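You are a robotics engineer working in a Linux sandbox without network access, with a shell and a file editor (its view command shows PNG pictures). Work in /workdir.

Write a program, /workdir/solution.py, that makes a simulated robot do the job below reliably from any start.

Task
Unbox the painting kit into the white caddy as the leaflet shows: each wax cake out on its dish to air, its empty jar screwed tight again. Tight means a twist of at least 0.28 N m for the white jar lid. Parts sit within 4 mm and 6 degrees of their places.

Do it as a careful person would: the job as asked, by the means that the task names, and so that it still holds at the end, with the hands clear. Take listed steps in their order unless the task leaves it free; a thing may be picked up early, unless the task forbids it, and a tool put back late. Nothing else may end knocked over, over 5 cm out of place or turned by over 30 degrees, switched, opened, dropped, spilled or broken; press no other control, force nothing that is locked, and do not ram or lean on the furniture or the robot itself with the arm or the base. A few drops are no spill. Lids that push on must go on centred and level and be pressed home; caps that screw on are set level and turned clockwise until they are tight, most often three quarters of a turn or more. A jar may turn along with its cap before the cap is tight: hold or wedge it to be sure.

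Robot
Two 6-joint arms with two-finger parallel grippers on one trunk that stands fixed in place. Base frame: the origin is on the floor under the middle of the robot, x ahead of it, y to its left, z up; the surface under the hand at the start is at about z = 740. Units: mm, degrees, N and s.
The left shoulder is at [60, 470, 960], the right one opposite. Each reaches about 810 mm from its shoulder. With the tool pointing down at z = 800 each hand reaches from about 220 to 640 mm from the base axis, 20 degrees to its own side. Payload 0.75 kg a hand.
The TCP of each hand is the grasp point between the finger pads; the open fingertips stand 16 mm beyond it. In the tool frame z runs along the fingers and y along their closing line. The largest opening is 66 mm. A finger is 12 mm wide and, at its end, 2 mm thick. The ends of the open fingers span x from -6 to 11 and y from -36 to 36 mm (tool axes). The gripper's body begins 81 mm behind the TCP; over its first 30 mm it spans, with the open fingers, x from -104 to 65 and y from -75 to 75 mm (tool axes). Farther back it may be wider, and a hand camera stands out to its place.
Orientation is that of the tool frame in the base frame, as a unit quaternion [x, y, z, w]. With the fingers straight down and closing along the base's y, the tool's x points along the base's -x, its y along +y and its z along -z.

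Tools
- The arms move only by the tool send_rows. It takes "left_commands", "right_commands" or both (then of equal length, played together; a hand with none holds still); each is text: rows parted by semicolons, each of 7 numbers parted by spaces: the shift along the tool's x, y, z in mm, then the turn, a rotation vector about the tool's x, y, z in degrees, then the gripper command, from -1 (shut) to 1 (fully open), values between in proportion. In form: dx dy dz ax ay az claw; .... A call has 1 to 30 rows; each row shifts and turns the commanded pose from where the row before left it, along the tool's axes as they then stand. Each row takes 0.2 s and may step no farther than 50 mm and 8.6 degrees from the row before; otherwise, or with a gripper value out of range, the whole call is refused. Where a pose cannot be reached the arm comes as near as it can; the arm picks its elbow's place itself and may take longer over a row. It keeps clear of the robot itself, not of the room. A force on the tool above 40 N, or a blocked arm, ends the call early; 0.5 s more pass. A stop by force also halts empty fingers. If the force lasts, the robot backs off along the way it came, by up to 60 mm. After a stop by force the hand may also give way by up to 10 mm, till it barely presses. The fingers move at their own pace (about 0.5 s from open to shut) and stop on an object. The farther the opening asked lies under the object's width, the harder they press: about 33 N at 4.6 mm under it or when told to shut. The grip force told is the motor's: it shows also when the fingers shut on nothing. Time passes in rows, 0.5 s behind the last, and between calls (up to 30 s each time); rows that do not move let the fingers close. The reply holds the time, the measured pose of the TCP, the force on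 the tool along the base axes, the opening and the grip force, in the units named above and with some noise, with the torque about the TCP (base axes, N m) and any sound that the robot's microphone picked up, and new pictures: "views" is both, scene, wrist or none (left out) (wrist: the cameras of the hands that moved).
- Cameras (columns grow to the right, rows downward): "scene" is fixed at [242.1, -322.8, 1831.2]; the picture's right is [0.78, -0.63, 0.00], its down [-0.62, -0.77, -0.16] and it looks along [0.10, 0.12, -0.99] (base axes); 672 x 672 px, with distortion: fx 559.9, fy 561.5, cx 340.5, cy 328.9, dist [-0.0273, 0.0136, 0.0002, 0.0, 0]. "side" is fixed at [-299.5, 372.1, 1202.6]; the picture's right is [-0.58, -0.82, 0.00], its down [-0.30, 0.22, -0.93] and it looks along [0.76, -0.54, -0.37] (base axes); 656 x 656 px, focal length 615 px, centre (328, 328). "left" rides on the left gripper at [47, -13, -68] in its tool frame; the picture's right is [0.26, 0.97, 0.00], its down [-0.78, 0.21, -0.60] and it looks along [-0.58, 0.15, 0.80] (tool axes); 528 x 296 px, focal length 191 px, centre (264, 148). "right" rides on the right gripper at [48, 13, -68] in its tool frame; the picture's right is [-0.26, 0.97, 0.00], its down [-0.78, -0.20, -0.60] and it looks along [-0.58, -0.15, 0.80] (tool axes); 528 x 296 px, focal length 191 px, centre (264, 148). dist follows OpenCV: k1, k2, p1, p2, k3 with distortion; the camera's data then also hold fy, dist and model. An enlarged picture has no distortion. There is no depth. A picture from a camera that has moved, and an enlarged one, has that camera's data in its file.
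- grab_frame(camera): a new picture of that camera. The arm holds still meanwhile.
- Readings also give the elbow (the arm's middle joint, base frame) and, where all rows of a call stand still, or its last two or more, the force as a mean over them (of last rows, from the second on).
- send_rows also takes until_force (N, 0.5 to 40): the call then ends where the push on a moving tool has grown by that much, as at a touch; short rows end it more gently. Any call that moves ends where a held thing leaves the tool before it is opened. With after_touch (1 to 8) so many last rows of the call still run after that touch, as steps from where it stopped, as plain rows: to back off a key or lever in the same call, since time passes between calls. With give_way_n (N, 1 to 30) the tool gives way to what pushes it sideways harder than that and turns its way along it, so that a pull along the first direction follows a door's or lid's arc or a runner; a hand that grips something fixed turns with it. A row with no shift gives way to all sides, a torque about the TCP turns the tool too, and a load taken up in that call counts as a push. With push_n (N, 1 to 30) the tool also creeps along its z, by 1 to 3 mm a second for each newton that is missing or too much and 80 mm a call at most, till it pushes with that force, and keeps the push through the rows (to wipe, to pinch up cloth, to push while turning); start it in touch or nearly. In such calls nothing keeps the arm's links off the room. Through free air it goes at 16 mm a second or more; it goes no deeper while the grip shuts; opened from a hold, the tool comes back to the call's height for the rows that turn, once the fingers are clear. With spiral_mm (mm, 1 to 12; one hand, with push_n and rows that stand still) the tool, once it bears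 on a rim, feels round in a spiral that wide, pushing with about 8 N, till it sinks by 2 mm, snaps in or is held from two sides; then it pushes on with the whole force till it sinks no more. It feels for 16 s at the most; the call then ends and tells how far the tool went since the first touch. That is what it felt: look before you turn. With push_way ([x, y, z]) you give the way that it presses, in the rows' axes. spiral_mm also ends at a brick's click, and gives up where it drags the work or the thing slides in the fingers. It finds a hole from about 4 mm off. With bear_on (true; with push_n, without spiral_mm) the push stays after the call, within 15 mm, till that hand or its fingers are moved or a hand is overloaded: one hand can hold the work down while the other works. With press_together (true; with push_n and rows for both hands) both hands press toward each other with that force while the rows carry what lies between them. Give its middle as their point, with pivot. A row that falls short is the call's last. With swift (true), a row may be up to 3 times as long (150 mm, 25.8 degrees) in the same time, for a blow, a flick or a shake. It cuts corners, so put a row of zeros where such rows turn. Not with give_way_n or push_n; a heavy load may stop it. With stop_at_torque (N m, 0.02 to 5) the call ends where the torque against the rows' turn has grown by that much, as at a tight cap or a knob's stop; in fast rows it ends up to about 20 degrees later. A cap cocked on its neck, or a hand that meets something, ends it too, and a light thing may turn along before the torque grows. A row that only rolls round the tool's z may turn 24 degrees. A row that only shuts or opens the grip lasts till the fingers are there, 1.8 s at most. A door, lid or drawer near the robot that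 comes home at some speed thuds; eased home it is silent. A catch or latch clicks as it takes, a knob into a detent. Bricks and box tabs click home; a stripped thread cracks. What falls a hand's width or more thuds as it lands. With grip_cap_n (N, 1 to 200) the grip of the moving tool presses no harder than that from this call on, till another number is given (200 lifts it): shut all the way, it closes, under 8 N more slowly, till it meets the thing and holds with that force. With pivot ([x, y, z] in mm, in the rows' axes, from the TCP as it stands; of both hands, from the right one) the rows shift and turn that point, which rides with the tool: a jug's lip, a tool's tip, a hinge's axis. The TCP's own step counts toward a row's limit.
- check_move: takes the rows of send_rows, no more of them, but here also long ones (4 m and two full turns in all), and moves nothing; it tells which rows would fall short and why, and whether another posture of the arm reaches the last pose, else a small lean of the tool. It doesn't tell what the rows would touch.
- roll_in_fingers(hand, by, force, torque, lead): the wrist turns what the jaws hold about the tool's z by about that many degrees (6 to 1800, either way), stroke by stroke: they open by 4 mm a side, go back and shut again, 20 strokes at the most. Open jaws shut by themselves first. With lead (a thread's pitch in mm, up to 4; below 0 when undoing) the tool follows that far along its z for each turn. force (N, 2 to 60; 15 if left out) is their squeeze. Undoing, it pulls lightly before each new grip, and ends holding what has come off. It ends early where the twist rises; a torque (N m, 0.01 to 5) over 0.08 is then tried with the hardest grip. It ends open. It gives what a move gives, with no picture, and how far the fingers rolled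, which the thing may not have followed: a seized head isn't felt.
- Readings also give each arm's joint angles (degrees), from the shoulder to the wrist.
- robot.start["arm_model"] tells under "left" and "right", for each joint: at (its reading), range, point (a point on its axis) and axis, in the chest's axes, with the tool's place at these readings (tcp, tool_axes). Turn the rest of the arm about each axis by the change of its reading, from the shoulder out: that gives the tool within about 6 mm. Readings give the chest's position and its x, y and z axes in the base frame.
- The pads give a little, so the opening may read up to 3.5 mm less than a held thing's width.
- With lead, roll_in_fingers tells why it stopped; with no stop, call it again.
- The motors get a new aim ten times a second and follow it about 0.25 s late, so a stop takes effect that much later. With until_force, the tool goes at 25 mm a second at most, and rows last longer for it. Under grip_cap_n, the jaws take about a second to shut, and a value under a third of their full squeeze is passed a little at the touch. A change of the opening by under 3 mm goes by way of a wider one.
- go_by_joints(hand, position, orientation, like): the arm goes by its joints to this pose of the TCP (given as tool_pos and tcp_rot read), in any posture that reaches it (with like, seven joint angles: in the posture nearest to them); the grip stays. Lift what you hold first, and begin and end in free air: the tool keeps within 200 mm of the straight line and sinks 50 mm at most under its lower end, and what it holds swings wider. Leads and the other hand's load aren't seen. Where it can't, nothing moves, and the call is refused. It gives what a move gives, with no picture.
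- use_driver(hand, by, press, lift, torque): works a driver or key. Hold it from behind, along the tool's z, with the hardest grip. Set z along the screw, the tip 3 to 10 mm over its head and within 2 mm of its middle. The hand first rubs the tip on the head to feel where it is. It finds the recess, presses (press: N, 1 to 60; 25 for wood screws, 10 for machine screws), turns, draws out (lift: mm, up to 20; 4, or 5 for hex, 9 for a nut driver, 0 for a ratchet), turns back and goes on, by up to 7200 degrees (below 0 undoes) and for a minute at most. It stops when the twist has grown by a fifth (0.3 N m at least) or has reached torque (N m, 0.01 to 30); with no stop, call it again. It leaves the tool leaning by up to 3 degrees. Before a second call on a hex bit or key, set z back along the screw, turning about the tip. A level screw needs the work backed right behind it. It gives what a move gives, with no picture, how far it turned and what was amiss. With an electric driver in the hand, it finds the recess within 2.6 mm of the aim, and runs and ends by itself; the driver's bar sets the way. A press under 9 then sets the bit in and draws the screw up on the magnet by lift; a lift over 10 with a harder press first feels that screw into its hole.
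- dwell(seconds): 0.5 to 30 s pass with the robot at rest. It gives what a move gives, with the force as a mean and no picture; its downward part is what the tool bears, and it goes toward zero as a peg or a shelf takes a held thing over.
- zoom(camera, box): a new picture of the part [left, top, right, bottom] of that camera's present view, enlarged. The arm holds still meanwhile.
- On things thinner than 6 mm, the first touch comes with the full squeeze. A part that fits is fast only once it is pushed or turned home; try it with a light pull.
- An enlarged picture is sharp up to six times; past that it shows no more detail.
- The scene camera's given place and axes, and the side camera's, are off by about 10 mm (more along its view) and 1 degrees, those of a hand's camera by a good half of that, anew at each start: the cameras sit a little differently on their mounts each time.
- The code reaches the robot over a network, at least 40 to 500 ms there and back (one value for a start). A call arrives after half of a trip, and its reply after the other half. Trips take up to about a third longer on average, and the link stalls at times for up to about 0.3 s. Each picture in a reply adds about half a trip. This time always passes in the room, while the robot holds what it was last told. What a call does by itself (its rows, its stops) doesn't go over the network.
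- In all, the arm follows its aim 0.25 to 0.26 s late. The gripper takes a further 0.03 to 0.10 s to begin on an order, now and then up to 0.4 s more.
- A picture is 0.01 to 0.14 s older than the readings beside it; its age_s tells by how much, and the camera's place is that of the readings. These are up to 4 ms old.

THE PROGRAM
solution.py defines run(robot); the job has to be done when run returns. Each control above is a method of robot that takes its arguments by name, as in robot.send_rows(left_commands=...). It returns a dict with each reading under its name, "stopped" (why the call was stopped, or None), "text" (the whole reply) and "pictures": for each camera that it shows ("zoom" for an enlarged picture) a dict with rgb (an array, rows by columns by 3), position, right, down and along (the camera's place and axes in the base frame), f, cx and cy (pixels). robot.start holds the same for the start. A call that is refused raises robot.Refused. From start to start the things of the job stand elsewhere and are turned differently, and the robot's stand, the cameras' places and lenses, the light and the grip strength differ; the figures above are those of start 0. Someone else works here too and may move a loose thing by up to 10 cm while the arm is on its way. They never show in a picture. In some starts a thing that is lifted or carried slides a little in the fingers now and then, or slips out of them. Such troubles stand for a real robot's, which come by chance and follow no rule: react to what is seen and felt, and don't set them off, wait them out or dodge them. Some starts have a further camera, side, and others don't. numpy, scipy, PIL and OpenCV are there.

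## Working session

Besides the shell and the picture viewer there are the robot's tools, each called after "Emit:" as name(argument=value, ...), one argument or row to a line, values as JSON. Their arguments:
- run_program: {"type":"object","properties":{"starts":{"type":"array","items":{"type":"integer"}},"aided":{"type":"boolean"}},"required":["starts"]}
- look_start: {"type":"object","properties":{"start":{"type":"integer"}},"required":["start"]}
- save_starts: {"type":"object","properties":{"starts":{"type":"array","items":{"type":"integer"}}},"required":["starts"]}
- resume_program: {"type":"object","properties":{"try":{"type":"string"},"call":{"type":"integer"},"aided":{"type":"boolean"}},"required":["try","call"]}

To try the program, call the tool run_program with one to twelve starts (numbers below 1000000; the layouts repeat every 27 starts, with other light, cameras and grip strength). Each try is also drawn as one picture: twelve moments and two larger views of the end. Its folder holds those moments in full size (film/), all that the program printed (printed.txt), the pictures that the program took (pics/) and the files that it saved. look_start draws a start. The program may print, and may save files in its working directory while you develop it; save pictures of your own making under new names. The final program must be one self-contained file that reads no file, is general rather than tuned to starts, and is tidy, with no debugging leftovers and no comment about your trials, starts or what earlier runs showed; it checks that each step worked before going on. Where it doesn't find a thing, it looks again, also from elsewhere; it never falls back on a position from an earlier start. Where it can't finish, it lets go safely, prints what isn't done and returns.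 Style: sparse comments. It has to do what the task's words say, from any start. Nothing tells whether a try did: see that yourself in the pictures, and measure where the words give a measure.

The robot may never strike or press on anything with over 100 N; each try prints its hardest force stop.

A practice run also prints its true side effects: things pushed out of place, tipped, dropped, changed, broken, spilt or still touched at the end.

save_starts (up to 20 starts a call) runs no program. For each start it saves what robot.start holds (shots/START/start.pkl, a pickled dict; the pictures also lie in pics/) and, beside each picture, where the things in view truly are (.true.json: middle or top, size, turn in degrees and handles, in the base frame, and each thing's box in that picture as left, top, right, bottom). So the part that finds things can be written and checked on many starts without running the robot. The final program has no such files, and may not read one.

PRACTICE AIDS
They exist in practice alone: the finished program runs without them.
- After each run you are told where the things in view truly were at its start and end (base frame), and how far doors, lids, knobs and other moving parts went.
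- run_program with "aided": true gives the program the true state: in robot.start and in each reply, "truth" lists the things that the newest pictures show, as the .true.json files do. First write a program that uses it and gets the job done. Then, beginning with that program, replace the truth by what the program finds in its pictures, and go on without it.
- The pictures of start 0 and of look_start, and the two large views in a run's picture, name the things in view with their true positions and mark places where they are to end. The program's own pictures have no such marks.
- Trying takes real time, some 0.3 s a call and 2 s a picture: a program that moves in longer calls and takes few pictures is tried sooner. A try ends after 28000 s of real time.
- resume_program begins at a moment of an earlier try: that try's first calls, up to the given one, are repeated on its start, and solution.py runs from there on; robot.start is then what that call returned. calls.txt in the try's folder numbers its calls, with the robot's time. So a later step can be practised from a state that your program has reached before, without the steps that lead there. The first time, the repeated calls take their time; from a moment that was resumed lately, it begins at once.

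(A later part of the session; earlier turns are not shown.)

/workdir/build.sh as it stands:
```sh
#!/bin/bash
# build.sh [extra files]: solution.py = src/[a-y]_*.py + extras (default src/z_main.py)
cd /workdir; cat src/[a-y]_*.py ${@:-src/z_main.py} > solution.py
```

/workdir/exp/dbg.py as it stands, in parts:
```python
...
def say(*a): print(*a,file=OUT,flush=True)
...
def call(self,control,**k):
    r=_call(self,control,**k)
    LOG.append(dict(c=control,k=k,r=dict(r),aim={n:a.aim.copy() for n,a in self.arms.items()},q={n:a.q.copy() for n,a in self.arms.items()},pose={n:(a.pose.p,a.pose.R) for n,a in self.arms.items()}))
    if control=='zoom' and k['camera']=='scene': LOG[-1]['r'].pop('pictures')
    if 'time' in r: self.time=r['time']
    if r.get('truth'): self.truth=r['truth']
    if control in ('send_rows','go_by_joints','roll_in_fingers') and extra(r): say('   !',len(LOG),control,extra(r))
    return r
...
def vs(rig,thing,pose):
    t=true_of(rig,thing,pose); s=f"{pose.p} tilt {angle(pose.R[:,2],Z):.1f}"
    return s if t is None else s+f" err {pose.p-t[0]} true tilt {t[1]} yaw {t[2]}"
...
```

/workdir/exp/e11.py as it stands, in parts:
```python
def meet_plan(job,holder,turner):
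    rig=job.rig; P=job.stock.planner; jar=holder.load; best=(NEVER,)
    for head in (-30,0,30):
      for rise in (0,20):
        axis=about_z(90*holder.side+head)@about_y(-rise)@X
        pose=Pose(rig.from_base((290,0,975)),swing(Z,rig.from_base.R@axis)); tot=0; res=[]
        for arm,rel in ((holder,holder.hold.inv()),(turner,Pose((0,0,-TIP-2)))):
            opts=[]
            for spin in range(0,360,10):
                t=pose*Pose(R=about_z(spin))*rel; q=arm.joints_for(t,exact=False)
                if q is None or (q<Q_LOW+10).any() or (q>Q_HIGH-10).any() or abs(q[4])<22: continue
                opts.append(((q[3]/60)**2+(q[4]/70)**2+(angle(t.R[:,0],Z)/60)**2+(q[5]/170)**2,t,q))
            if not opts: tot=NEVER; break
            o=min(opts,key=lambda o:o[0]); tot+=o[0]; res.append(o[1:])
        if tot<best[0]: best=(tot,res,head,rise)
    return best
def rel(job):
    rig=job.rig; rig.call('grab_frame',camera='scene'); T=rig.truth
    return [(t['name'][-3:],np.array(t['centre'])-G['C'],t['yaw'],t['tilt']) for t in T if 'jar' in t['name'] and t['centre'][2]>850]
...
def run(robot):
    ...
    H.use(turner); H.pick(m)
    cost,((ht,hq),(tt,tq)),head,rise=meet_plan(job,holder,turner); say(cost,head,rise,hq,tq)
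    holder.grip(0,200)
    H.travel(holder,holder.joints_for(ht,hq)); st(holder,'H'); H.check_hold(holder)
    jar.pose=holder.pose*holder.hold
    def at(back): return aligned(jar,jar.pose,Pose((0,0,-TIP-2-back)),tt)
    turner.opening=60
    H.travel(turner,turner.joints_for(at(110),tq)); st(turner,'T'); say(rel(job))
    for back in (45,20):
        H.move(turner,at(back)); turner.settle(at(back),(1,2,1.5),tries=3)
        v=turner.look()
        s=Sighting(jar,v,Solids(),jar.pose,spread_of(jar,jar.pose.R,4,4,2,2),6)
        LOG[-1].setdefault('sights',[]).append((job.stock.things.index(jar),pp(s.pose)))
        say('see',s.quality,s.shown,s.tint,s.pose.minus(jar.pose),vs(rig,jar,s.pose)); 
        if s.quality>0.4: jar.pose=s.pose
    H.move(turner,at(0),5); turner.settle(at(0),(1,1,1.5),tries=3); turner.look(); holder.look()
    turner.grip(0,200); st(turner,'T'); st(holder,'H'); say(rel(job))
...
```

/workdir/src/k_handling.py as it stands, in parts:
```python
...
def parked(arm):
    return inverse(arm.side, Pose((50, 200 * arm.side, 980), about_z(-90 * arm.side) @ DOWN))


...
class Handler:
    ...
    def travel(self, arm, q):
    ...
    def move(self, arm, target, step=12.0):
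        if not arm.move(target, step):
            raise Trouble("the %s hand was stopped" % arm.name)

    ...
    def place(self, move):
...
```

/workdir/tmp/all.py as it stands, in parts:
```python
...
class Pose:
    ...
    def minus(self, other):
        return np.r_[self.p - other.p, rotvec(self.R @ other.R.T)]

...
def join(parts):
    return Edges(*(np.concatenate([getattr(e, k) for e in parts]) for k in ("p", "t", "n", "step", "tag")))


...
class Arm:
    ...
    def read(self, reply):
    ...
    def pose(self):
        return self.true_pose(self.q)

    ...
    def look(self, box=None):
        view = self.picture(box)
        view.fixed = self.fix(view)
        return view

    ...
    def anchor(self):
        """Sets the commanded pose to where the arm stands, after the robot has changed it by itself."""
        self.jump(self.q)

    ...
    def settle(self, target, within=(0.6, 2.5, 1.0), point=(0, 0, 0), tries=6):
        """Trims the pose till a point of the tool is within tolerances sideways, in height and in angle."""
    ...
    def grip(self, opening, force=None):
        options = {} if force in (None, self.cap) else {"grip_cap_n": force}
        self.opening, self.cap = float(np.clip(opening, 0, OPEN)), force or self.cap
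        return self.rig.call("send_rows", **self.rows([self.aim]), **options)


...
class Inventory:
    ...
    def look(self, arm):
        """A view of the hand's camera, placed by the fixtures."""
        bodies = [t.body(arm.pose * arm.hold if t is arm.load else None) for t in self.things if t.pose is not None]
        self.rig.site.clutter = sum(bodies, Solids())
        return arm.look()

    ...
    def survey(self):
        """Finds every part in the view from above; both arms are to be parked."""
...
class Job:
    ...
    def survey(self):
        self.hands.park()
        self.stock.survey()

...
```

```bash
cd /workdir; sed -n '13,$p' runs/018_start33/out.txt | cut -c1-210 | head -100; grep -n "^turn\|see\|CRASH\|!" runs/018_start38/out.txt | cut -c1-130
```

```text
  grip 14 (40,) 40.0 0.0 F [0.1 0.2 1.5]
  grip 16 (66.0,) 66.0 0.0 F [-4.3 -4.1 -1.1]
  look 18 right  [-2.03 -5.85  1.27  0.37  2.26  0.95] F [-4.3 -4.1 -1.1]
  look 20 right  [-0.45  0.45  0.    0.06  0.11  0.14] F [ 5.9  6.  -0.4]
  grip 23 (40,) 40.0 0.1 F [-2.7  2.9 -0.5]
  grip 25 (66.0,) 66.0 0.0 F [-1.2  1.5 -0.1]
  look 27 left  [-3.    1.21  1.95 -2.32  3.19  2.77] F [-1.2  1.5 -0.1]
  look 29 left  [ 0.59  0.11  0.91 -0.16  0.31 -0.06] F [-3.6  4.   0.2]
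  look 31 left  [ 0.52 -0.38 -0.82  0.02  0.03  0.02] F [ 4.7 -2.4 -1.9]
  seek jar q 0.97 shown 1.00 tint 1.00 [ 12.48 323.12 768.34] tilt 0.0 err [-0.52  0.12 -0.16] true tilt 0 yaw 37.0 
  settle [-1.41  0.31 -2.16] -> [-0.99  0.11 -1.76  0.02 -0.02  0.05] 0.8 in 1 F [ 1.6 -1.5  1.2]
  settle [-0.47 -0.17  0.78] -> [-0.47 -0.17  0.78  0.09 -0.01 -0.1 ] 0.4 in 0 F [ 0.2 -0.6  2.3]
  look 35 left  [-0.23 -0.35  0.22 -0.03  0.02 -0.08] F [ 0.2 -0.6  2.3]
  seek jar q 0.93 shown 0.94 tint 1.00 [ 12.59 322.77 768.22] tilt 0.1 err [-0.41 -0.23 -0.28] true tilt 0 yaw 37.0 
  settle [-0.13 -0.2   0.43] -> [-0.13 -0.2   0.43  0.21 -0.04 -0.02] 0.5 in 0 F [ 0.2 -0.6  2.3]
  grip 36 (0, 20) 42.0 18.5 F [ 3.1 -1.7  7.9]
4.7699550842187985 0 0 [  53.12   26.86  124.87  -35.91  -76.33 -133.74] [  48.84   21.58  122.48  -49.41  -65.31 -133.1 ]
  grip 38 (0, 200) 41.8 30.8 F [ 0.1 -0.9 -2.9]
H t 81.7 p [-229.6    73.64  976.14] lead [ 0.32  0.38  0.02  0.34 -0.67 -0.31] F [ 1.1 -1.2  1.1] [-0.09  0.    0.02] w 41.8
  look 42 left  [-1.02  0.04  1.09 -0.13  0.12 -0.34] F [ 1.1 -1.2  1.1]
  hold q 0.79 shown 0.67 d [-0.15 -0.04  0.36 -0.01  0.06 -0.  ] w 41.8 [-228.5    57.37  980.62] tilt 90.3 err [-0.5   0.87 -0.37] true tilt 90 yaw 180.0
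T t 90.8 p [-230.74  -69.59  980.39] lead [-0.25 -0.16  0.13  0.03 -0.7  -0.27] F [0.5 1.6 2.8] [-0.11  0.02 -0.12] w 60.0
[('jar', array([-229.,   56.,  979.]), -175.0, 90), ('lid', array([-229.,   67.,  979.]), -176.0, 90)]
  settle [3.74 1.28 2.23] -> [-0.07  0.75  0.62 -0.01  0.01  0.08] 0.8 in 2 F [-2.8 -3.7  1.2]
  look 50 right  [-0.16  0.69  0.94  0.11 -0.11  0.08] F [-2.8 -3.7  1.2]
see 0.697869101978691 1.0 1.0 [ 0.14 -6.03 -0.88  0.27 -0.   -0.13] [-228.36   51.34  979.74] tilt 90.0 err [ 0.63 -6.16  1.74] true tilt 90 yaw -174.0
  settle [1.34 0.75 0.72] -> [ 0.06 -0.51 -0.06  0.14 -0.02 -0.03] 0.5 in 2 F [-1.3 -0.7  0.6]
  look 54 right  [ 0.05 -0.13  0.19 -0.02  0.08 -0.04] F [-1.3 -0.7  0.6]
see 0.7960426179604262 1.0 1.0 [ 1.23 -5.43  0.71 -0.47  0.    0.32] [-227.13   45.91  980.45] tilt 90.5 err [  1.87 -11.59   3.46] true tilt 90 yaw -173.0
  settle [ 1.48 -0.57  0.3 ] -> [ 1.08 -0.1   0.66 -0.01 -0.04  0.08] 1.1 in 3 F [-1.7 -1.8  0.9]
  look 59 right  [ 0.    0.1   0.03  0.03 -0.03 -0.03] F [-1.7 -1.8  0.9]
  look 60 left  [ 0.62 -0.    0.02  0.03  0.01  0.01] F [-0.2 -0.2  0.6]
  grip 61 (0, 200) 36.0 31.7 F [-1.2 -1.4 -0.3]
T t 104.6 p [-227.37   28.02  980.48] lead [-0.18 -0.56 -0.81  0.26 -0.12  0.15] F [-1.2 -1.4 -0.3] [-0.12 -0.01  0.03] w 36.0
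H t 104.6 p [-230.78   74.    973.62] lead [ 0.28  0.08 -0.16  0.38 -0.69 -0.24] F [0.9 0.8 1.7] [ 0.04  0.02 -0.06] w 41.8
[('jar', array([-229.,   56.,  977.]), -174.0, 90), ('lid', array([-229.,   67.,  977.]), -173.0, 90)]
turn 0 {} q5 -132.55 -133.87 Tz -0.036 0.009 F [-1.6 -1.5 -0.4] [0.2 1.  2.7] 36.0 41.8
turn 2 {} q5 -131.3 -133.07 Tz -0.136 0.181 F [-1.1 -2.6  0.3] [0.7 1.4 1. ] 36.0 41.8
turn 2 {} q5 -129.87 -132.68 Tz -0.247 0.229 F [-1.  -3.5 -0.4] [0.7 2.1 2.6] 35.9 41.8
turn 2 {} q5 -127.82 -132.68 Tz -0.218 0.222 F [-2.  -2.3 -0.3] [-0.5  0.3  0.4] 35.5 41.8
turn 2 {} q5 -126.45 -132.62 Tz -0.302 0.2 F [-1.3 -2.4 -0.7] [0.2 0.9 2.8] 35.4 41.8
turn 2 {} q5 -124.2 -132.52 Tz -0.253 0.211 F [-2.1 -3.7  0.1] [-0.2  1.8  2.2] 35.4 41.8
turn 2 {} q5 -122.37 -132.52 Tz -0.314 0.25 F [-1.4 -3.8 -0.2] [0.  2.1 1.1] 35.0 41.8
   ! 70 send_rows ['stopped in row 4 (right hand): the held thing left the tool; the commanded pose is now the measured one']
turn 2 {} q5 -118.84 -133.65 Tz 0.039 0.0 F [-0.4  0.4 -0.2] [-0.6  0.6 -0.2] 0.0 41.8
turn 2 {} q5 -117.0 -133.64 Tz 0.021 0.022 F [-1.3 -0.7 -0.2] [ 0.3 -0.1 -0.8] 0.0 41.8
turn 2 {} q5 -115.46 -133.66 Tz 0.018 -0.02 F [ 0.1 -0.3  0.7] [ 0.   0.8 -0.8] 0.0 41.8
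turn 2 {} q5 -113.48 -133.66 Tz 0.0 0.011 F [-1.8 -1.4 -0.4] [-0.2  0.4 -0.4] 0.0 41.8
turn 2 {} q5 -111.47 -133.66 Tz -0.02 0.01 F [-1.1 -1.5 -0.2] [-0.2 -0.4 -0.8] 0.0 41.8
turn 2 {} q5 -109.61 -133.65 Tz -0.029 0.022 F [-0.2 -0.9  0.1] [-0.4  0.6  0.3] 0.0 41.8
turn 2 {} q5 -107.36 -133.65 Tz -0.009 -0.028 F [ 1.2  2.3 -1. ] [ 0.1  0.2 -0.3] 0.0 41.8
turn 2 {} q5 -105.52 -133.65 Tz -0.021 0.0 F [ 0.9  0.  -0.4] [-0.6 -0.1  0. ] 0.0 41.8
[('jar', array([-223.,   58.,  976.]), -169.0, 90), ('lid', array([-223.,   69.,  976.]), -169.0, 90)]
  look 79 right  [ 0.42  1.33  0.06 -0.02 -0.09 -0.02] F [ 0.9  0.  -0.4]
  look 80 left  [ 0.06  0.04  0.07  0.01  0.02 -0.02] F [-0.6 -0.1  0. ]
turn -2 {} q5 -106.74 -133.62 Tz 0.028 0.009 F [ 0.2  0.1 -0.9] [ 0.7  0.7 -0.2] 0.0 41.8
turn -2 {} q5 -108.43 -133.62 Tz 0.016 -0.009 F [ 0.5  1.7 -1.5] [-0.3  0.5  0.7] 0.0 41.8
turn -2 {} q5 -110.75 -133.63 Tz 0.008 -0.009 F [ 0.   1.2 -1.1] [-1.   0.1 -0.2] 0.0 41.8
turn -2 {} q5 -113.07 -133.62 Tz 0.014 -0.03 F [-1.  -0.1  0.9] [-0.7 -0.1 -0.2] 0.0 41.8
turn -2 {} q5 -114.72 -133.62 Tz 0.068 -0.02 F [ 0.  -0.2 -0.8] [-0.4 -0.4  0.1] 0.0 41.8
turn -2 {} q5 -116.68 -133.62 Tz 0.019 -0.009 F [-0.3 -0.4 -1.4] [ 0.7 -0.2 -0.4] 0.0 41.8
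turn -2 {} q5 -118.66 -133.62 Tz 0.015 -0.019 F [-0.6 -0.2  0.5] [ 0.8  0.1 -0.7] 0.0 41.8
turn -2 {} q5 -121.01 -133.62 Tz -0.055 0.01 F [-1.1 -1.5  1.6] [0.7 0.5 0. ] 0.0 41.8
turn -2 {} q5 -123.12 -133.61 Tz -0.036 0.031 F [ 0.   1.  -1.2] [-0.5  0.2 -0.9] 0.0 41.8
turn -2 {} q5 -124.65 -133.61 Tz 0.068 -0.009 F [ 0.1 -0.4 -0.8] [-0.2  0.4  0.4] 0.0 41.8
turn -2 {} q5 -127.28 -133.61 Tz -0.035 -0.038 F [-0.4  0.1  0.7] [ 0.1  0.3 -0.1] 0.0 41.8
turn -2 {} q5 -128.83 -133.61 Tz 0.021 -0.031 F [-0.4 -0.3  0.8] [ 0.   0.3 -0.8] 0.0 41.8
turn -2 {} q5 -130.81 -133.61 Tz 0.011 -0.02 F [0.1 0.4 0. ] [0.2 0.2 0.4] 0.0 41.8
turn -2 {} q5 -132.57 -133.61 Tz 0.044 -0.02 F [-1.2 -2.3 -0.1] [-0.7  0.8 -0.6] 0.0 41.8
turn -2 {} q5 -134.99 -133.61 Tz -0.022 -0.01 F [-2.3 -2.4  0.3] [-0.1  0.1 -0.8] 0.0 41.8
turn -2 {} q5 -136.88 -133.61 Tz 0.037 -0.019 F [-1.6 -1.9 -0.3] [ 0.5  0.5 -1.2] 0.0 41.8
turn -2 {} q5 -138.86 -133.61 Tz 0.032 -0.031 F [-1.  -0.1  1.3] [-0.7  0.4 -0.4] 0.0 41.8
turn -2 {} q5 -140.88 -133.61 Tz -0.041 -0.01 F [ 0.  -0.8 -0.2] [-0.8  1.   1.2] 0.0 41.8
turn -2 {} q5 -142.9 -133.61 Tz 0.01 0.022 F [-0.4 -0.5  0.4] [0.  0.2 0.1] 0.0 41.8
turn -2 {} q5 -144.79 -133.61 Tz -0.004 -0.039 F [-0.4 -0.1 -0.9] [0.4 1.  0.3] 0.0 41.8
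turn -2 {} q5 -147.17 -133.61 Tz -0.011 0.01 F [ 0.4 -0.7  0.1] [ 0.5  0.4 -0.1] 0.0 41.8
turn -2 {} q5 -149.0 -133.61 Tz -0.022 -0.009 F [ 0.1 -0.9  0.1] [ 0.6  0.1 -0.2] 0.0 41.8
turn -2 {} q5 -151.03 -133.61 Tz -0.0 -0.01 F [0.3 0.3 0.6] [0.  0.2 0. ] 0.0 41.8
turn -2 {} q5 -152.93 -133.61 Tz -0.001 -0.039 F [-0.1 -0.3  0.8] [-0.4 -0.2 -0.7] 0.0 41.8
turn -2 {} q5 -155.15 -133.64 Tz -0.069 0.002 F [ 0.1 -0.8  0.7] [-0.6  0.4 -0.7] 0.0 41.8
turn -2 {} q5 -157.03 -133.64 Tz 0.059 0.0 F [-0.3 -0.5  0.2] [ 0.6  0.6 -0.5] 0.0 41.8
turn -2 {} q5 -158.93 -133.64 Tz -0.0 -0.0 F [ 0.4 -0.5  0.9] [ 0.5  0.1 -0.3] 0.0 41.8
turn -2 {} q5 -160.85 -133.64 Tz -0.004 0.0 F [ 0.4 -0.5 -0.1] [-0.2  0.2 -0.4] 0.0 41.8
turn -2 {} q5 -163.05 -133.64 Tz -0.023 0.021 F [ 1.8 -0.8 -0.8] [-0.2  1.4 -0.7] 0.0 41.8
turn -2 {} q5 -165.21 -133.64 Tz -0.031 0.01 F [ 1.5 -0.5 -0.1] [-0.7  0.4 -0.7] 0.0 41.8
[('jar', array([-224.,   58.,  976.]), -169.0, 90), ('lid', array([-224.,   69.,  976.]), -169.0, 90)]
  look 112 right  [-0.15  0.15 -0.01  0.13  0.03  0.09] F [ 1.5 -0.5 -0.1]
  look 113 left  [-0.01  0.09  0.05  0.01  0.02 -0.02] F [-0.7  0.4 -0.7]
   ! 114 send_rows ['right hand out of reach, approached as far as the arm can: row 3 (row 3: joint 6 at its end (1 is at the shoulder); short by 2.0 mm and 4.0 degrees)']
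turn -40 {} q5 -174.86 -133.61 Tz 0.019 -0.0 F [ 0.  -2.3 -1. ] [-0.4  1.  -1. ] 0.0 41.8
   ! 115 send_rows ['right hand out of reach, approached as far as the arm can: row 1 (row 1: joint 6 at its end (1 is at the shoulder); short by 1.0 mm and 5.0 degrees)']
turn -40 {} q5 -175.18 -133.61 Tz 0.037 -0.02 F [-2.2 -1.7 -1.4] [0.5 0.2 0.1] 0.0 41.8
  look 116 right  [ 0.07 -0.06 -0.04 -0.    0.04 -0.02] F [-2.2 -1.7 -1.4]
  look 117 left  [ 0.04  0.06  0.07 -0.    0.   -0.01] F [0.5 0.2 0.1]
[('jar', array([-224.,   58.,  976.]), -170.0, 90), ('lid', array([-224.,   69.,  976.]), -170.0, 90)]
turn 60 {'stop_at_torque': 0.35} q5 -115.91 -133.57 Tz -0.02 -0.019 F [-0.9 -1.2 -0.9] [0.2 0.4 0. ] 0.0 41.8
turn 0 {} q5 -115.9 -133.56 Tz -0.03 -0.01 F [-1.2 -1.2 -0.2] [0.  0.5 1. ] 0.0 41.8
turn 84 {'stop_at_torque': 0.35} q5 -31.4 -133.57 Tz 0.019 0.021 F [-1.3 -0.3 -1.2] [0.7 0.3 0.2] 0.0 41.8
turn 0 {} q5 -31.41 -133.56 Tz -0.012 -0.001 F [-1.7 -0.7 -0.3] [-0.1  0.1 -0.5] 0.0 41.8
turn 2 {} q5 -29.49 -133.65 Tz 0.011 0.0 F [-0.7  1.  -1.1] [ 0.3 -0.6 -0.2] 0.0 41.8
22:  seek jar q 0.83 shown 1.00 tint 1.00 [ 66.27 365.24 768.73] tilt 0.1 err [-0.73  1.24  0.23] true tilt 0 yaw 131.0 
26:  seek jar q 0.78 shown 0.92 tint 1.00 [ 65.96 364.96 769.31] tilt 0.2 err [-1.04  0.96  0.81] true tilt 0 yaw 131.0 
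38:see 0.7532667179093004 1.0 1.0 [ 1.2  -3.91 -2.01 -0.63  0.01 -0.71] [-131.34   61.88  973.73] tilt 90.7 err [ 0.61 -3.62  1.75
41:see 0.7663335895465027 1.0 1.0 [ 1.19 -5.78  0.24  0.26 -0.01  0.23] [-130.15   56.09  973.97] tilt 90.5 err [ 1.8  -9.41  1.99
49:turn 0 {} q5 -128.97 -131.07 Tz 0.011 0.021 F [-2.  -2.8  0.1] [0.2 1.4 1.8] 36.1 41.9
50:turn 2 {} q5 -128.19 -130.45 Tz -0.161 0.171 F [-2.1 -2.3 -0.2] [0.1 1.1 1. ] 36.1 41.9
51:turn 2 {} q5 -127.58 -129.9 Tz -0.364 0.253 F [-2.2 -2.5 -0.8] [-0.1  1.1  2.1] 36.1 41.9
52:turn 2 {} q5 -126.24 -129.03 Tz -0.507 0.41 F [-1.1 -2.8  0.8] [-0.4  1.4  1.7] 36.1 41.9
53:turn 2 {} q5 -124.05 -128.91 Tz -0.462 0.451 F [-0.9 -2.4  0.3] [-0.7  0.1  1.3] 36.1 41.9
54:turn 2 {} q5 -122.38 -128.87 Tz -0.51 0.45 F [-1.5 -2.4  0.1] [0.4 2.5 2.2] 36.3 41.9
55:turn 2 {} q5 -119.22 -129.0 Tz -0.308 0.286 F [-0.4 -2.6 -0.1] [-0.1  1.4  1.8] 35.9 41.9
56:turn 2 {} q5 -116.68 -129.29 Tz -0.197 0.287 F [-0.9 -2.9  0.2] [-1.2  1.8  0.5] 35.4 41.9
57:turn 2 {} q5 -115.33 -129.42 Tz -0.303 0.265 F [ 1.4 -1.2  0.3] [-0.2  2.1  1. ] 35.2 41.9
58:turn 2 {} q5 -113.27 -129.4 Tz -0.306 0.306 F [ 0.4 -2.6 -0.6] [-0.5  3.5  0.6] 35.2 41.9
59:turn 2 {} q5 -111.41 -129.4 Tz -0.279 0.295 F [-0.1 -2.1  0.5] [-0.2  2.3  1.5] 35.2 41.9
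60:   ! 69 send_rows ['stopped in row 4 (right hand): the held thing left the tool; the commanded pose is now the measured one']
61:turn 2 {} q5 -107.09 -130.89 Tz 0.056 -0.004 F [-0.8  0.   0.6] [-0.2  0.1 -0.1] 0.0 41.9
62:turn 2 {} q5 -105.32 -130.89 Tz 0.035 0.005 F [ 0.2 -0.7  0.6] [-0.1  0.3  0.4] 0.0 41.9
63:turn 2 {} q5 -103.51 -130.89 Tz -0.045 -0.025 F [0.7 0.  0.3] [ 0.9 -0.3 -0.1] 0.0 41.9
64:turn 2 {} q5 -101.57 -130.9 Tz -0.015 0.025 F [-0.4  0.4  0.9] [ 0.2 -0.4 -0.2] 0.0 41.9
68:turn -2 {} q5 -103.25 -130.9 Tz 0.002 -0.018 F [-0.7  1.   1.3] [0.6 0.  1.1] 0.0 41.9
69:turn -2 {} q5 -104.89 -130.9 Tz 0.043 0.001 F [-0.4 -0.8  0.5] [-0.3 -0.2  0.9] 0.0 41.9
70:turn -2 {} q5 -106.75 -130.9 Tz 0.006 -0.007 F [-0.1 -0.3 -0.1] [-1.4  0.8  0.2] 0.0 41.9
71:turn -2 {} q5 -108.36 -130.9 Tz 0.044 -0.006 F [-0.7  1.1 -0.8] [-0.1 -0.6  0.2] 0.0 41.9
72:turn -2 {} q5 -111.1 -130.87 Tz 0.037 -0.037 F [ 0.9 -0.1 -2. ] [-0.4  0.6  0.4] 0.0 41.9
73:turn -2 {} q5 -112.94 -130.87 Tz -0.015 -0.049 F [ 0.4 -0.3  0.5] [-0.2 -0.1 -0.3] 0.0 41.9
74:turn -2 {} q5 -115.07 -130.87 Tz -0.006 -0.029 F [ 0.8  0.3 -0.1] [-0.2 -1.5  0.4] 0.0 41.9
75:turn -2 {} q5 -117.04 -130.87 Tz 0.033 0.013 F [ 0.2 -0.3  1.2] [ 1.  -0.4  0.5] 0.0 41.9
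76:turn -2 {} q5 -119.2 -130.87 Tz -0.045 -0.037 F [-0.2  0.3 -0.1] [ 0.2 -0.3  0.4] 0.0 41.9
77:turn -2 {} q5 -121.07 -130.86 Tz -0.022 -0.028 F [-0.5 -0.3  0. ] [0.1 0.3 0.6] 0.0 41.9
78:turn -2 {} q5 -123.04 -130.86 Tz 0.024 -0.038 F [0.  0.7 0.5] [ 0.3  1.  -0.5] 0.0 41.9
79:turn -2 {} q5 -124.99 -130.87 Tz -0.006 -0.048 F [1.8 1.3 0. ] [ 0.9 -1.7  0.7] 0.0 41.9
80:turn -2 {} q5 -127.11 -130.87 Tz -0.015 0.002 F [0.2 0.3 0.3] [ 0.4 -0.4  0.7] 0.0 41.9
81:turn -2 {} q5 -128.82 -130.87 Tz -0.016 -0.008 F [ 0.2 -0.3  0.7] [-0.9 -0.1  0.2] 0.0 41.9
82:turn -2 {} q5 -130.78 -130.87 Tz 0.046 -0.019 F [-0.6 -0.2  1.3] [ 1.1 -0.5  0.2] 0.0 41.9
83:turn -2 {} q5 -132.56 -130.87 Tz 0.048 -0.01 F [-0.4 -0.1  0. ] [0.9 0.3 0. ] 0.0 41.9
84:turn -2 {} q5 -134.53 -130.87 Tz 0.026 -0.011 F [-0.3 -1.  -0.1] [ 0.9  0.8 -1. ] 0.0 41.9
85:turn -2 {} q5 -136.78 -130.87 Tz 0.053 -0.038 F [-0.4 -0.1  1.1] [ 0.  -0.1  0.7] 0.0 41.9
86:turn -2 {} q5 -139.3 -130.87 Tz -0.046 -0.019 F [0.2 0.  0.8] [-0.3 -0.1 -0.2] 0.0 41.9
87:turn -2 {} q5 -141.28 -130.85 Tz 0.003 0.003 F [0.7 0.1 0.7] [-0.2  1.   0.7] 0.0 41.9
88:turn -2 {} q5 -142.79 -130.86 Tz 0.007 -0.008 F [-0.2  0.1 -0.4] [-0.9  0.5 -0.7] 0.0 41.9
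89:turn -2 {} q5 -144.93 -130.86 Tz 0.015 0.01 F [ 0.6 -0.1  1.1] [ 0.1 -0.4  0.9] 0.0 41.9
90:turn -2 {} q5 -146.97 -130.86 Tz 0.014 -0.029 F [0.6 0.2 0.4] [0.5 0.3 0.2] 0.0 41.9
91:turn -2 {} q5 -149.03 -130.86 Tz 0.005 -0.008 F [ 0.5 -0.4  0.5] [-0.5 -0.7  0.3] 0.0 41.9
92:turn -2 {} q5 -151.01 -130.86 Tz 0.015 -0.008 F [0.1 0.  0.6] [ 0.4  0.3 -0.2] 0.0 41.9
93:turn -2 {} q5 -153.03 -130.86 Tz -0.005 -0.019 F [ 0.1 -0.3  0. ] [-0.2  0.2 -0.7] 0.0 41.9
94:turn -2 {} q5 -155.01 -130.86 Tz 0.016 -0.029 F [ 0.7  0.1 -0.3] [ 0.9  0.9 -0.3] 0.0 41.9
95:turn -2 {} q5 -156.81 -130.86 Tz 0.014 -0.008 F [ 0.7  0.6 -0.7] [-0.1 -0.7  0.6] 0.0 41.9
96:turn -2 {} q5 -158.67 -130.86 Tz -0.015 -0.04 F [ 0.5  0.1 -0.3] [-0.6  0.1  0.5] 0.0 41.9
97:turn -2 {} q5 -161.06 -130.86 Tz 0.016 0.0 F [0.2 0.4 0.7] [0.  0.1 0.3] 0.0 41.9
101:   ! 109 send_rows ['right hand out of reach, approached as far as the arm can: row 4 (row 4: joint 6 at its end (1 is at the 
102:turn -40 {} q5 -172.28 -130.83 Tz 0.187 -0.009 F [ 0.3 -0.6 -1.3] [ 0.5 -0.5 -0.4] 0.0 41.9
103:   ! 110 send_rows ['right hand out of reach, approached as far as the arm can: row 1 (row 1: joint 6 at its end (1 is at the 
104:turn -40 {} q5 -172.27 -130.83 Tz 0.146 -0.021 F [-1.6 -1.2 -1. ] [-0.2 -0.5 -0.4] 0.0 41.9
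108:turn 60 {'stop_at_torque': 0.35} q5 -115.25 -130.84 Tz 0.026 0.02 F [-1.7 -1.2 -1.2] [ 0.9  0.  -1.6] 0.0 41.9
109:turn 0 {} q5 -115.27 -130.84 Tz 0.045 -0.049 F [-1.8 -1.1 -1.6] [ 0.4 -0.3 -0.2] 0.0 41.9
110:turn 84 {'stop_at_torque': 0.35} q5 -31.65 -130.84 Tz 0.012 0.01 F [ 0.2  0.1 -1.2] [-1.  -0.4  0.2] 0.0 41.9
111:turn 0 {} q5 -31.64 -130.84 Tz 0.021 -0.021 F [-0.6  0.8 -1.1] [-1.   0.1 -0.9] 0.0 41.9
112:turn 2 {} q5 -29.91 -130.84 Tz -0.025 -0.009 F [-0.5  0.9 -0.1] [ 0.5  0.3 -0.1] 0.0 41.9
113:turn 2 {} q5 -27.74 -130.84 Tz -0.018 0.021 F [ 0.3 -0.7 -1.8] [-0.2  0.5 -0.4] 0.0 41.9
114:turn 2 {} q5 -25.85 -130.84 Tz -0.032 -0.009 F [-0.8 -0.2 -1. ] [ 0.   0.1 -0.7] 0.0 41.9
115:turn 2 {} q5 -23.7 -130.84 Tz -0.012 -0.019 F [ 0.7 -0.2 -0.4] [-0.4 -0.8 -0.1] 0.0 41.9
116:turn 2 {} q5 -21.69 -130.84 Tz -0.031 0.021 F [ 0.3 -0.1 -1. ] [-1.1  0.2  0.4] 0.0 41.9
117:turn 2 {} q5 -19.81 -130.84 Tz 0.021 -0.0 F [ 0.6  0.1 -1.1] [ 0.2 -1.  -0.1] 0.0 41.9
126:  seek jar q 0.97 shown 1.00 tint 1.00 [-61.57 104.46 772.3 ] tilt 0.1 err [ 0.43 -0.54 -0.2 ] true tilt 0 yaw 35.0 
```

View /workdir/runs/018_start33/film.png

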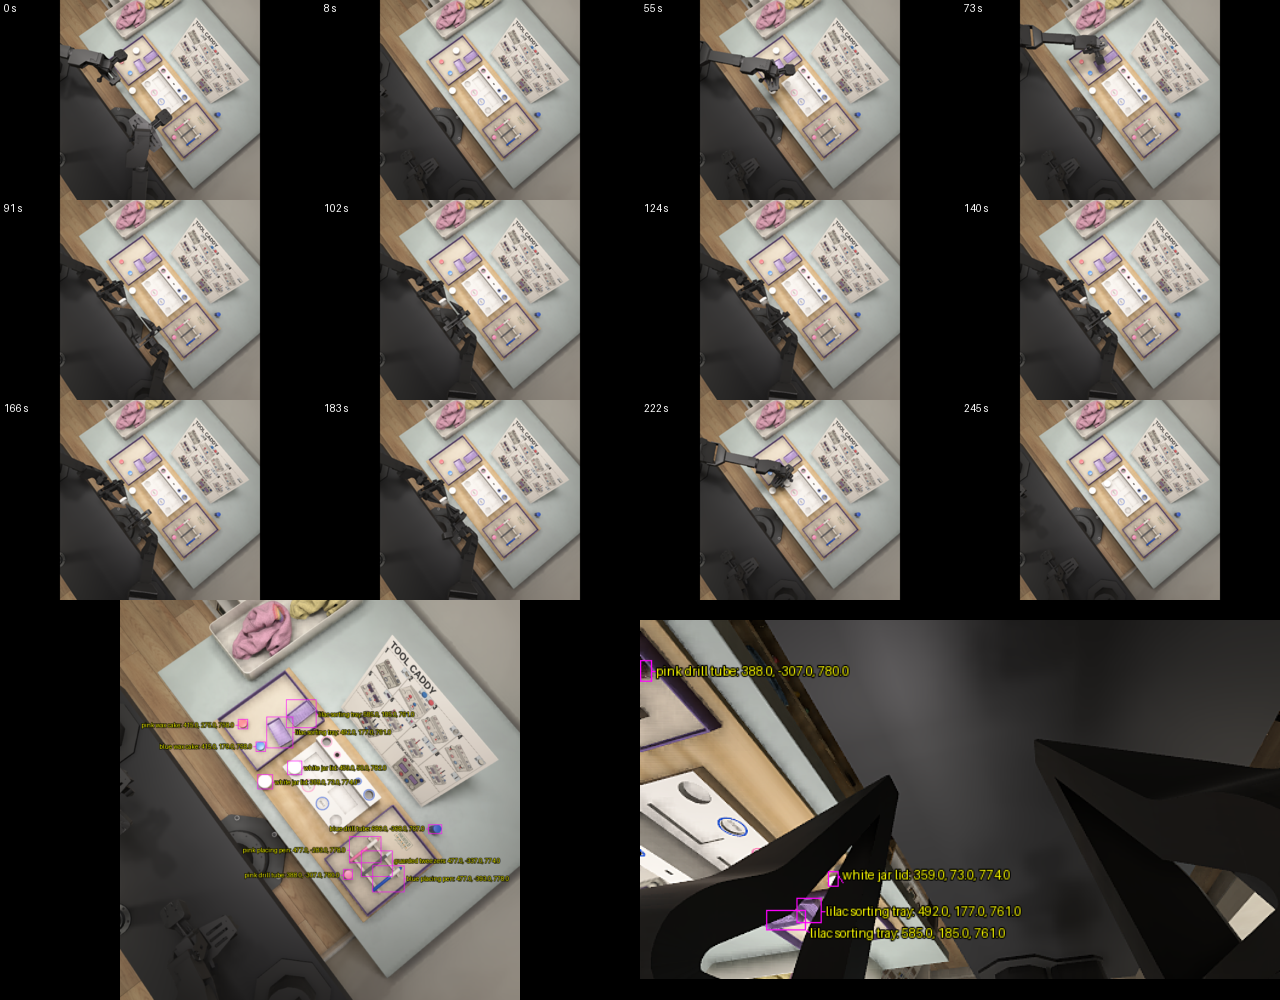

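```bash
cd /workdir; python3 tmp/rv.py 018_start33 42 50 54 59
```

```text
(no output)
```

View /workdir/tmp/m.png

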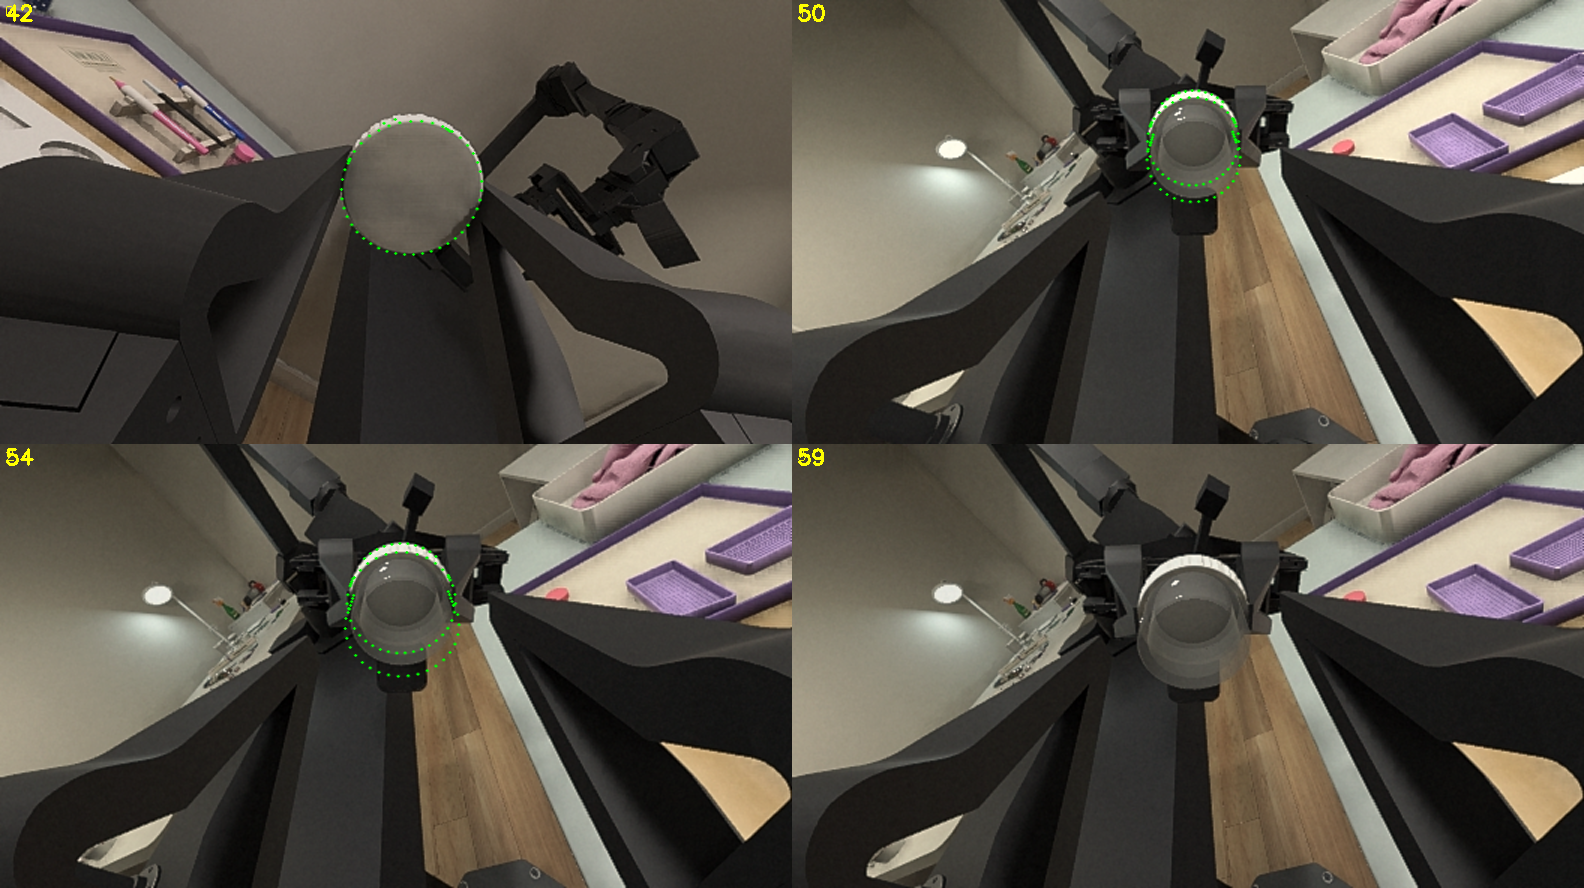

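```bash
cd /workdir; python3 - <<'E'
s=open('exp/e11.py').read()
i=s.index("    for back in (45,20):")
s=s[:i]+'''    H.move(turner,at(30)); turner.look(); holder.look(); jar.pose=holder.pose*holder.hold; say(vs(rig,jar,jar.pose))
    turner.settle(at(30),(1,2,1.5),tries=3)
    H.move(turner,at(0),5); turner.settle(at(0),(1,1,1.5),tries=3); turner.look(); holder.look()
    turner.grip(0,200); say(rel(job))
    tz=lambda: (turner.q[5].round(1).item(),holder.q[5].round(1).item(),(turner.torque@turner.told.R[:,2]).round(2).item(),(holder.torque@turner.told.R[:,2]).round(2).item())
    def turn(deg,n,dz=0,**k):
        r=rig.call('send_rows',**{turner.name+'_commands':';'.join(['0 0 %f 0 0 %f -1'%(dz,deg)]*n+['0 0 0 0 0 0 -1'])},**k); return tz()
    say('rev',[turn(-1,1) for k in range(14)],turner.width,rel(job))
    def roll(by,**k):
        r=rig.call('roll_in_fingers',hand=turner.name,by=by,**k); say('roll',by,k,'t',rig.time,tz(),turner.width,'dp',turner.pose.minus(at(0))[:3],turner.force,rel(job))
    say('fwd',[turn(2,1) for k in range(12)],turner.width,rel(job))
    turn(-2,3)
    if G['C'][0]>500:
        roll(-720,force=30,lead=-3,torque=1.0); turner.look(); holder.look()
        if turner.width>38.5: roll(-720,force=30,lead=-3); turner.look(); holder.look()
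        if turner.width<38.5:
            turner.anchor(); p0=turner.pose; H.move(turner,p0*Pose((0,0,-30)),4); turner.look(); holder.look(); say(rel(job),turner.width,holder.width)
            H.move(turner,p0,4); turner.settle(p0,(0.7,1,1.5),tries=3); say(rel(job))
        roll(720,force=20,lead=3,torque=0.4); turner.look(); holder.look()
    else:
        turn(8,14); roll(-20,force=30,torque=1.0); turner.grip(0,200); turner.look(); holder.look()
        for k in range(3): roll(360,force=20,lead=3,torque=0.4)
        turner.anchor(); turner.grip(0,200); say('rev',[turn(-1,1) for k in range(12)],turner.width,rel(job)); roll(360,force=20,lead=3,torque=0.4)
    turner.anchor(); turner.grip(60); H.move(turner,turner.pose*Pose((0,0,-110))); H.travel(turner,parked(turner))
    holder.anchor(); H.place(m); job.survey()
'''
s=s.replace("(q[5]/170)**2","(q[5]/120)**2")
open('exp/e11.py','w').write(s)
E
./build.sh exp/dbg.py exp/e11.py
```

```text
(no output)
```

Emit:
run_program(
  starts=[33,38],
  aided=true,
)

```text
start 33: the program ran to its end; ended at 199 s after 118 calls; force stops 0; side effects: wax lid blue is still touched; picture: runs/019_start33/film.png
truly, at the start (base frame, mm): wax jar middle [359.0, 73.0, 763.0], turned -63.0 degrees; pink wax cake middle [415.0, 275.0, 758.0], turned -90.0 degrees; lilac sorting tray middle [492.0, 177.0, 761.0], turned -97.0 degrees; pink placing pen middle [477.0, -283.0, 778.0], turned 90.0 degrees; pink drill tube middle [388.0, -307.0, 780.0], turned 90.0 degrees; wax jar middle [533.0, 268.0, 767.0], turned 37.0 degrees; blue wax cake middle [415.0, 179.0, 758.0], turned -90.0 degrees; lilac sorting tray middle [585.0, 185.0, 761.0], turned -178.0 degrees; blue placing pen middle [477.0, -393.0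, 778.0], turned 90.0 degrees; blue drill tube middle [686.0, -368.0, 767.0], turned 170.0 degrees; guarded tweezers middle [477.0, -337.0, 774.0], turned 90.0 degrees; white jar lid middle [359.0, 73.0, 774.0], turned -63.0 degrees; white jar lid middle [533.0, 268.0, 778.0], turned 37.0 degrees; purple kit carton middle [495.0, 227.0, 759.0], turned -90.0 degrees; unboxing project board middle [495.0, -55.0, 744.0], turned -90.0 degrees; white desk caddy middle [520.0, -55.0, 775.0], turned -90.0 degrees
truly, at the end (base frame, mm): wax jar middle [359.0, 73.0, 763.0], turned -63.0 degrees; pink wax cake middle [415.0, 275.0, 758.0], turned -90.0 degrees; lilac sorting tray middle [492.0, 177.0, 761.0], turned -97.0 degrees; pink placing pen middle [477.0, -283.0, 778.0], turned 90.0 degrees; pink drill tube middle [388.0, -307.0, 780.0], turned 90.0 degrees; wax jar middle [487.0, 22.0, 890.0], turned 85.0 degrees; blue wax cake middle [415.0, 179.0, 758.0], turned -90.0 degrees; lilac sorting tray middle [585.0, 185.0, 761.0], turned -179.0 degrees; blue placing pen middle [477.0, -393.0, 778.0], turned 90.0 degrees; blue drill tube middle [686.0, -368.0, 767.0], turned 170.0 degrees; guarded tweezers middle [477.0, -337.0, 774.0], turned 90.0 degrees; white jar lid middle [359.0, 73.0, 774.0], turned -63.0 degrees; white jar lid middle [480.0, 29.0, 893.0], turned 85.0 degrees; white desk caddy middle [520.0, -55.0, 775.0], turned -90.0 degrees; unboxing project board middle [495.0, -55.0, 744.0], turned -90.0 degrees; purple kit carton middle [495.0, 227.0, 759.0], turned -90.0 degrees
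CRASH

start 38: the program ran to its end; ended at 206 s after 146 calls; force stops 0; side effects: none; picture: runs/019_start38/film.png
truly, at the start (base frame, mm): wax jar middle [309.0, 313.0, 767.0], turned -15.0 degrees; pink wax cake middle [315.0, 275.0, 758.0], turned -90.0 degrees; lilac sorting tray middle [409.0, 253.0, 761.0], turned -84.0 degrees; pink placing pen middle [377.0, -282.0, 778.0], turned 90.0 degrees; pink drill tube middle [363.0, -488.0, 767.0], turned 170.0 degrees; wax jar middle [487.0, 309.0, 767.0], turned 131.0 degrees; blue wax cake middle [315.0, 179.0, 758.0], turned -90.0 degrees; lilac sorting tray middle [489.0, 219.0, 761.0], turned -95.0 degrees; blue placing pen middle [377.0, -392.0, 778.0], turned 90.0 degrees; blue drill tube middle [573.0, -237.0, 767.0], turned 9.0 degrees; guarded tweezers middle [377.0, -337.0, 774.0], turned 90.0 degrees; white jar lid middle [309.0, 313.0, 778.0], turned -15.0 degrees; white jar lid middle [487.0, 309.0, 778.0], turned 131.0 degrees; white desk caddy middle [420.0, -55.0, 775.0], turned -90.0 degrees; unboxing project board middle [395.0, -55.0, 744.0], turned -90.0 degrees; purple kit carton middle [395.0, 227.0, 759.0], turned -90.0 degrees
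truly, at the end (base frame, mm): wax jar middle [309.0, 313.0, 767.0], turned -15.0 degrees; pink wax cake middle [315.0, 275.0, 758.0], turned -90.0 degrees; lilac sorting tray middle [409.0, 253.0, 761.0], turned -84.0 degrees; pink placing pen middle [377.0, -282.0, 778.0], turned 90.0 degrees; pink drill tube middle [363.0, -488.0, 767.0], turned 170.0 degrees; wax jar middle [360.0, 50.0, 771.0], turned 35.0 degrees; blue wax cake middle [315.0, 179.0, 758.0], turned -90.0 degrees; lilac sorting tray middle [489.0, 219.0, 761.0], turned -95.0 degrees; blue placing pen middle [377.0, -392.0, 778.0], turned 90.0 degrees; blue drill tube middle [573.0, -237.0, 767.0], turned 9.0 degrees; guarded tweezers middle [377.0, -337.0, 774.0], turned 90.0 degrees; white jar lid middle [309.0, 313.0, 778.0], turned -15.0 degrees; white jar lid middle [360.0, 50.0, 782.0], turned 35.0 degrees; purple kit carton middle [395.0, 227.0, 759.0], turned -90.0 degrees; upturned carton top middle [395.0, -337.0, 763.0], turned -90.0 degrees; unboxing project board middle [395.0, -55.0, 744.0], turned -90.0 degrees
```

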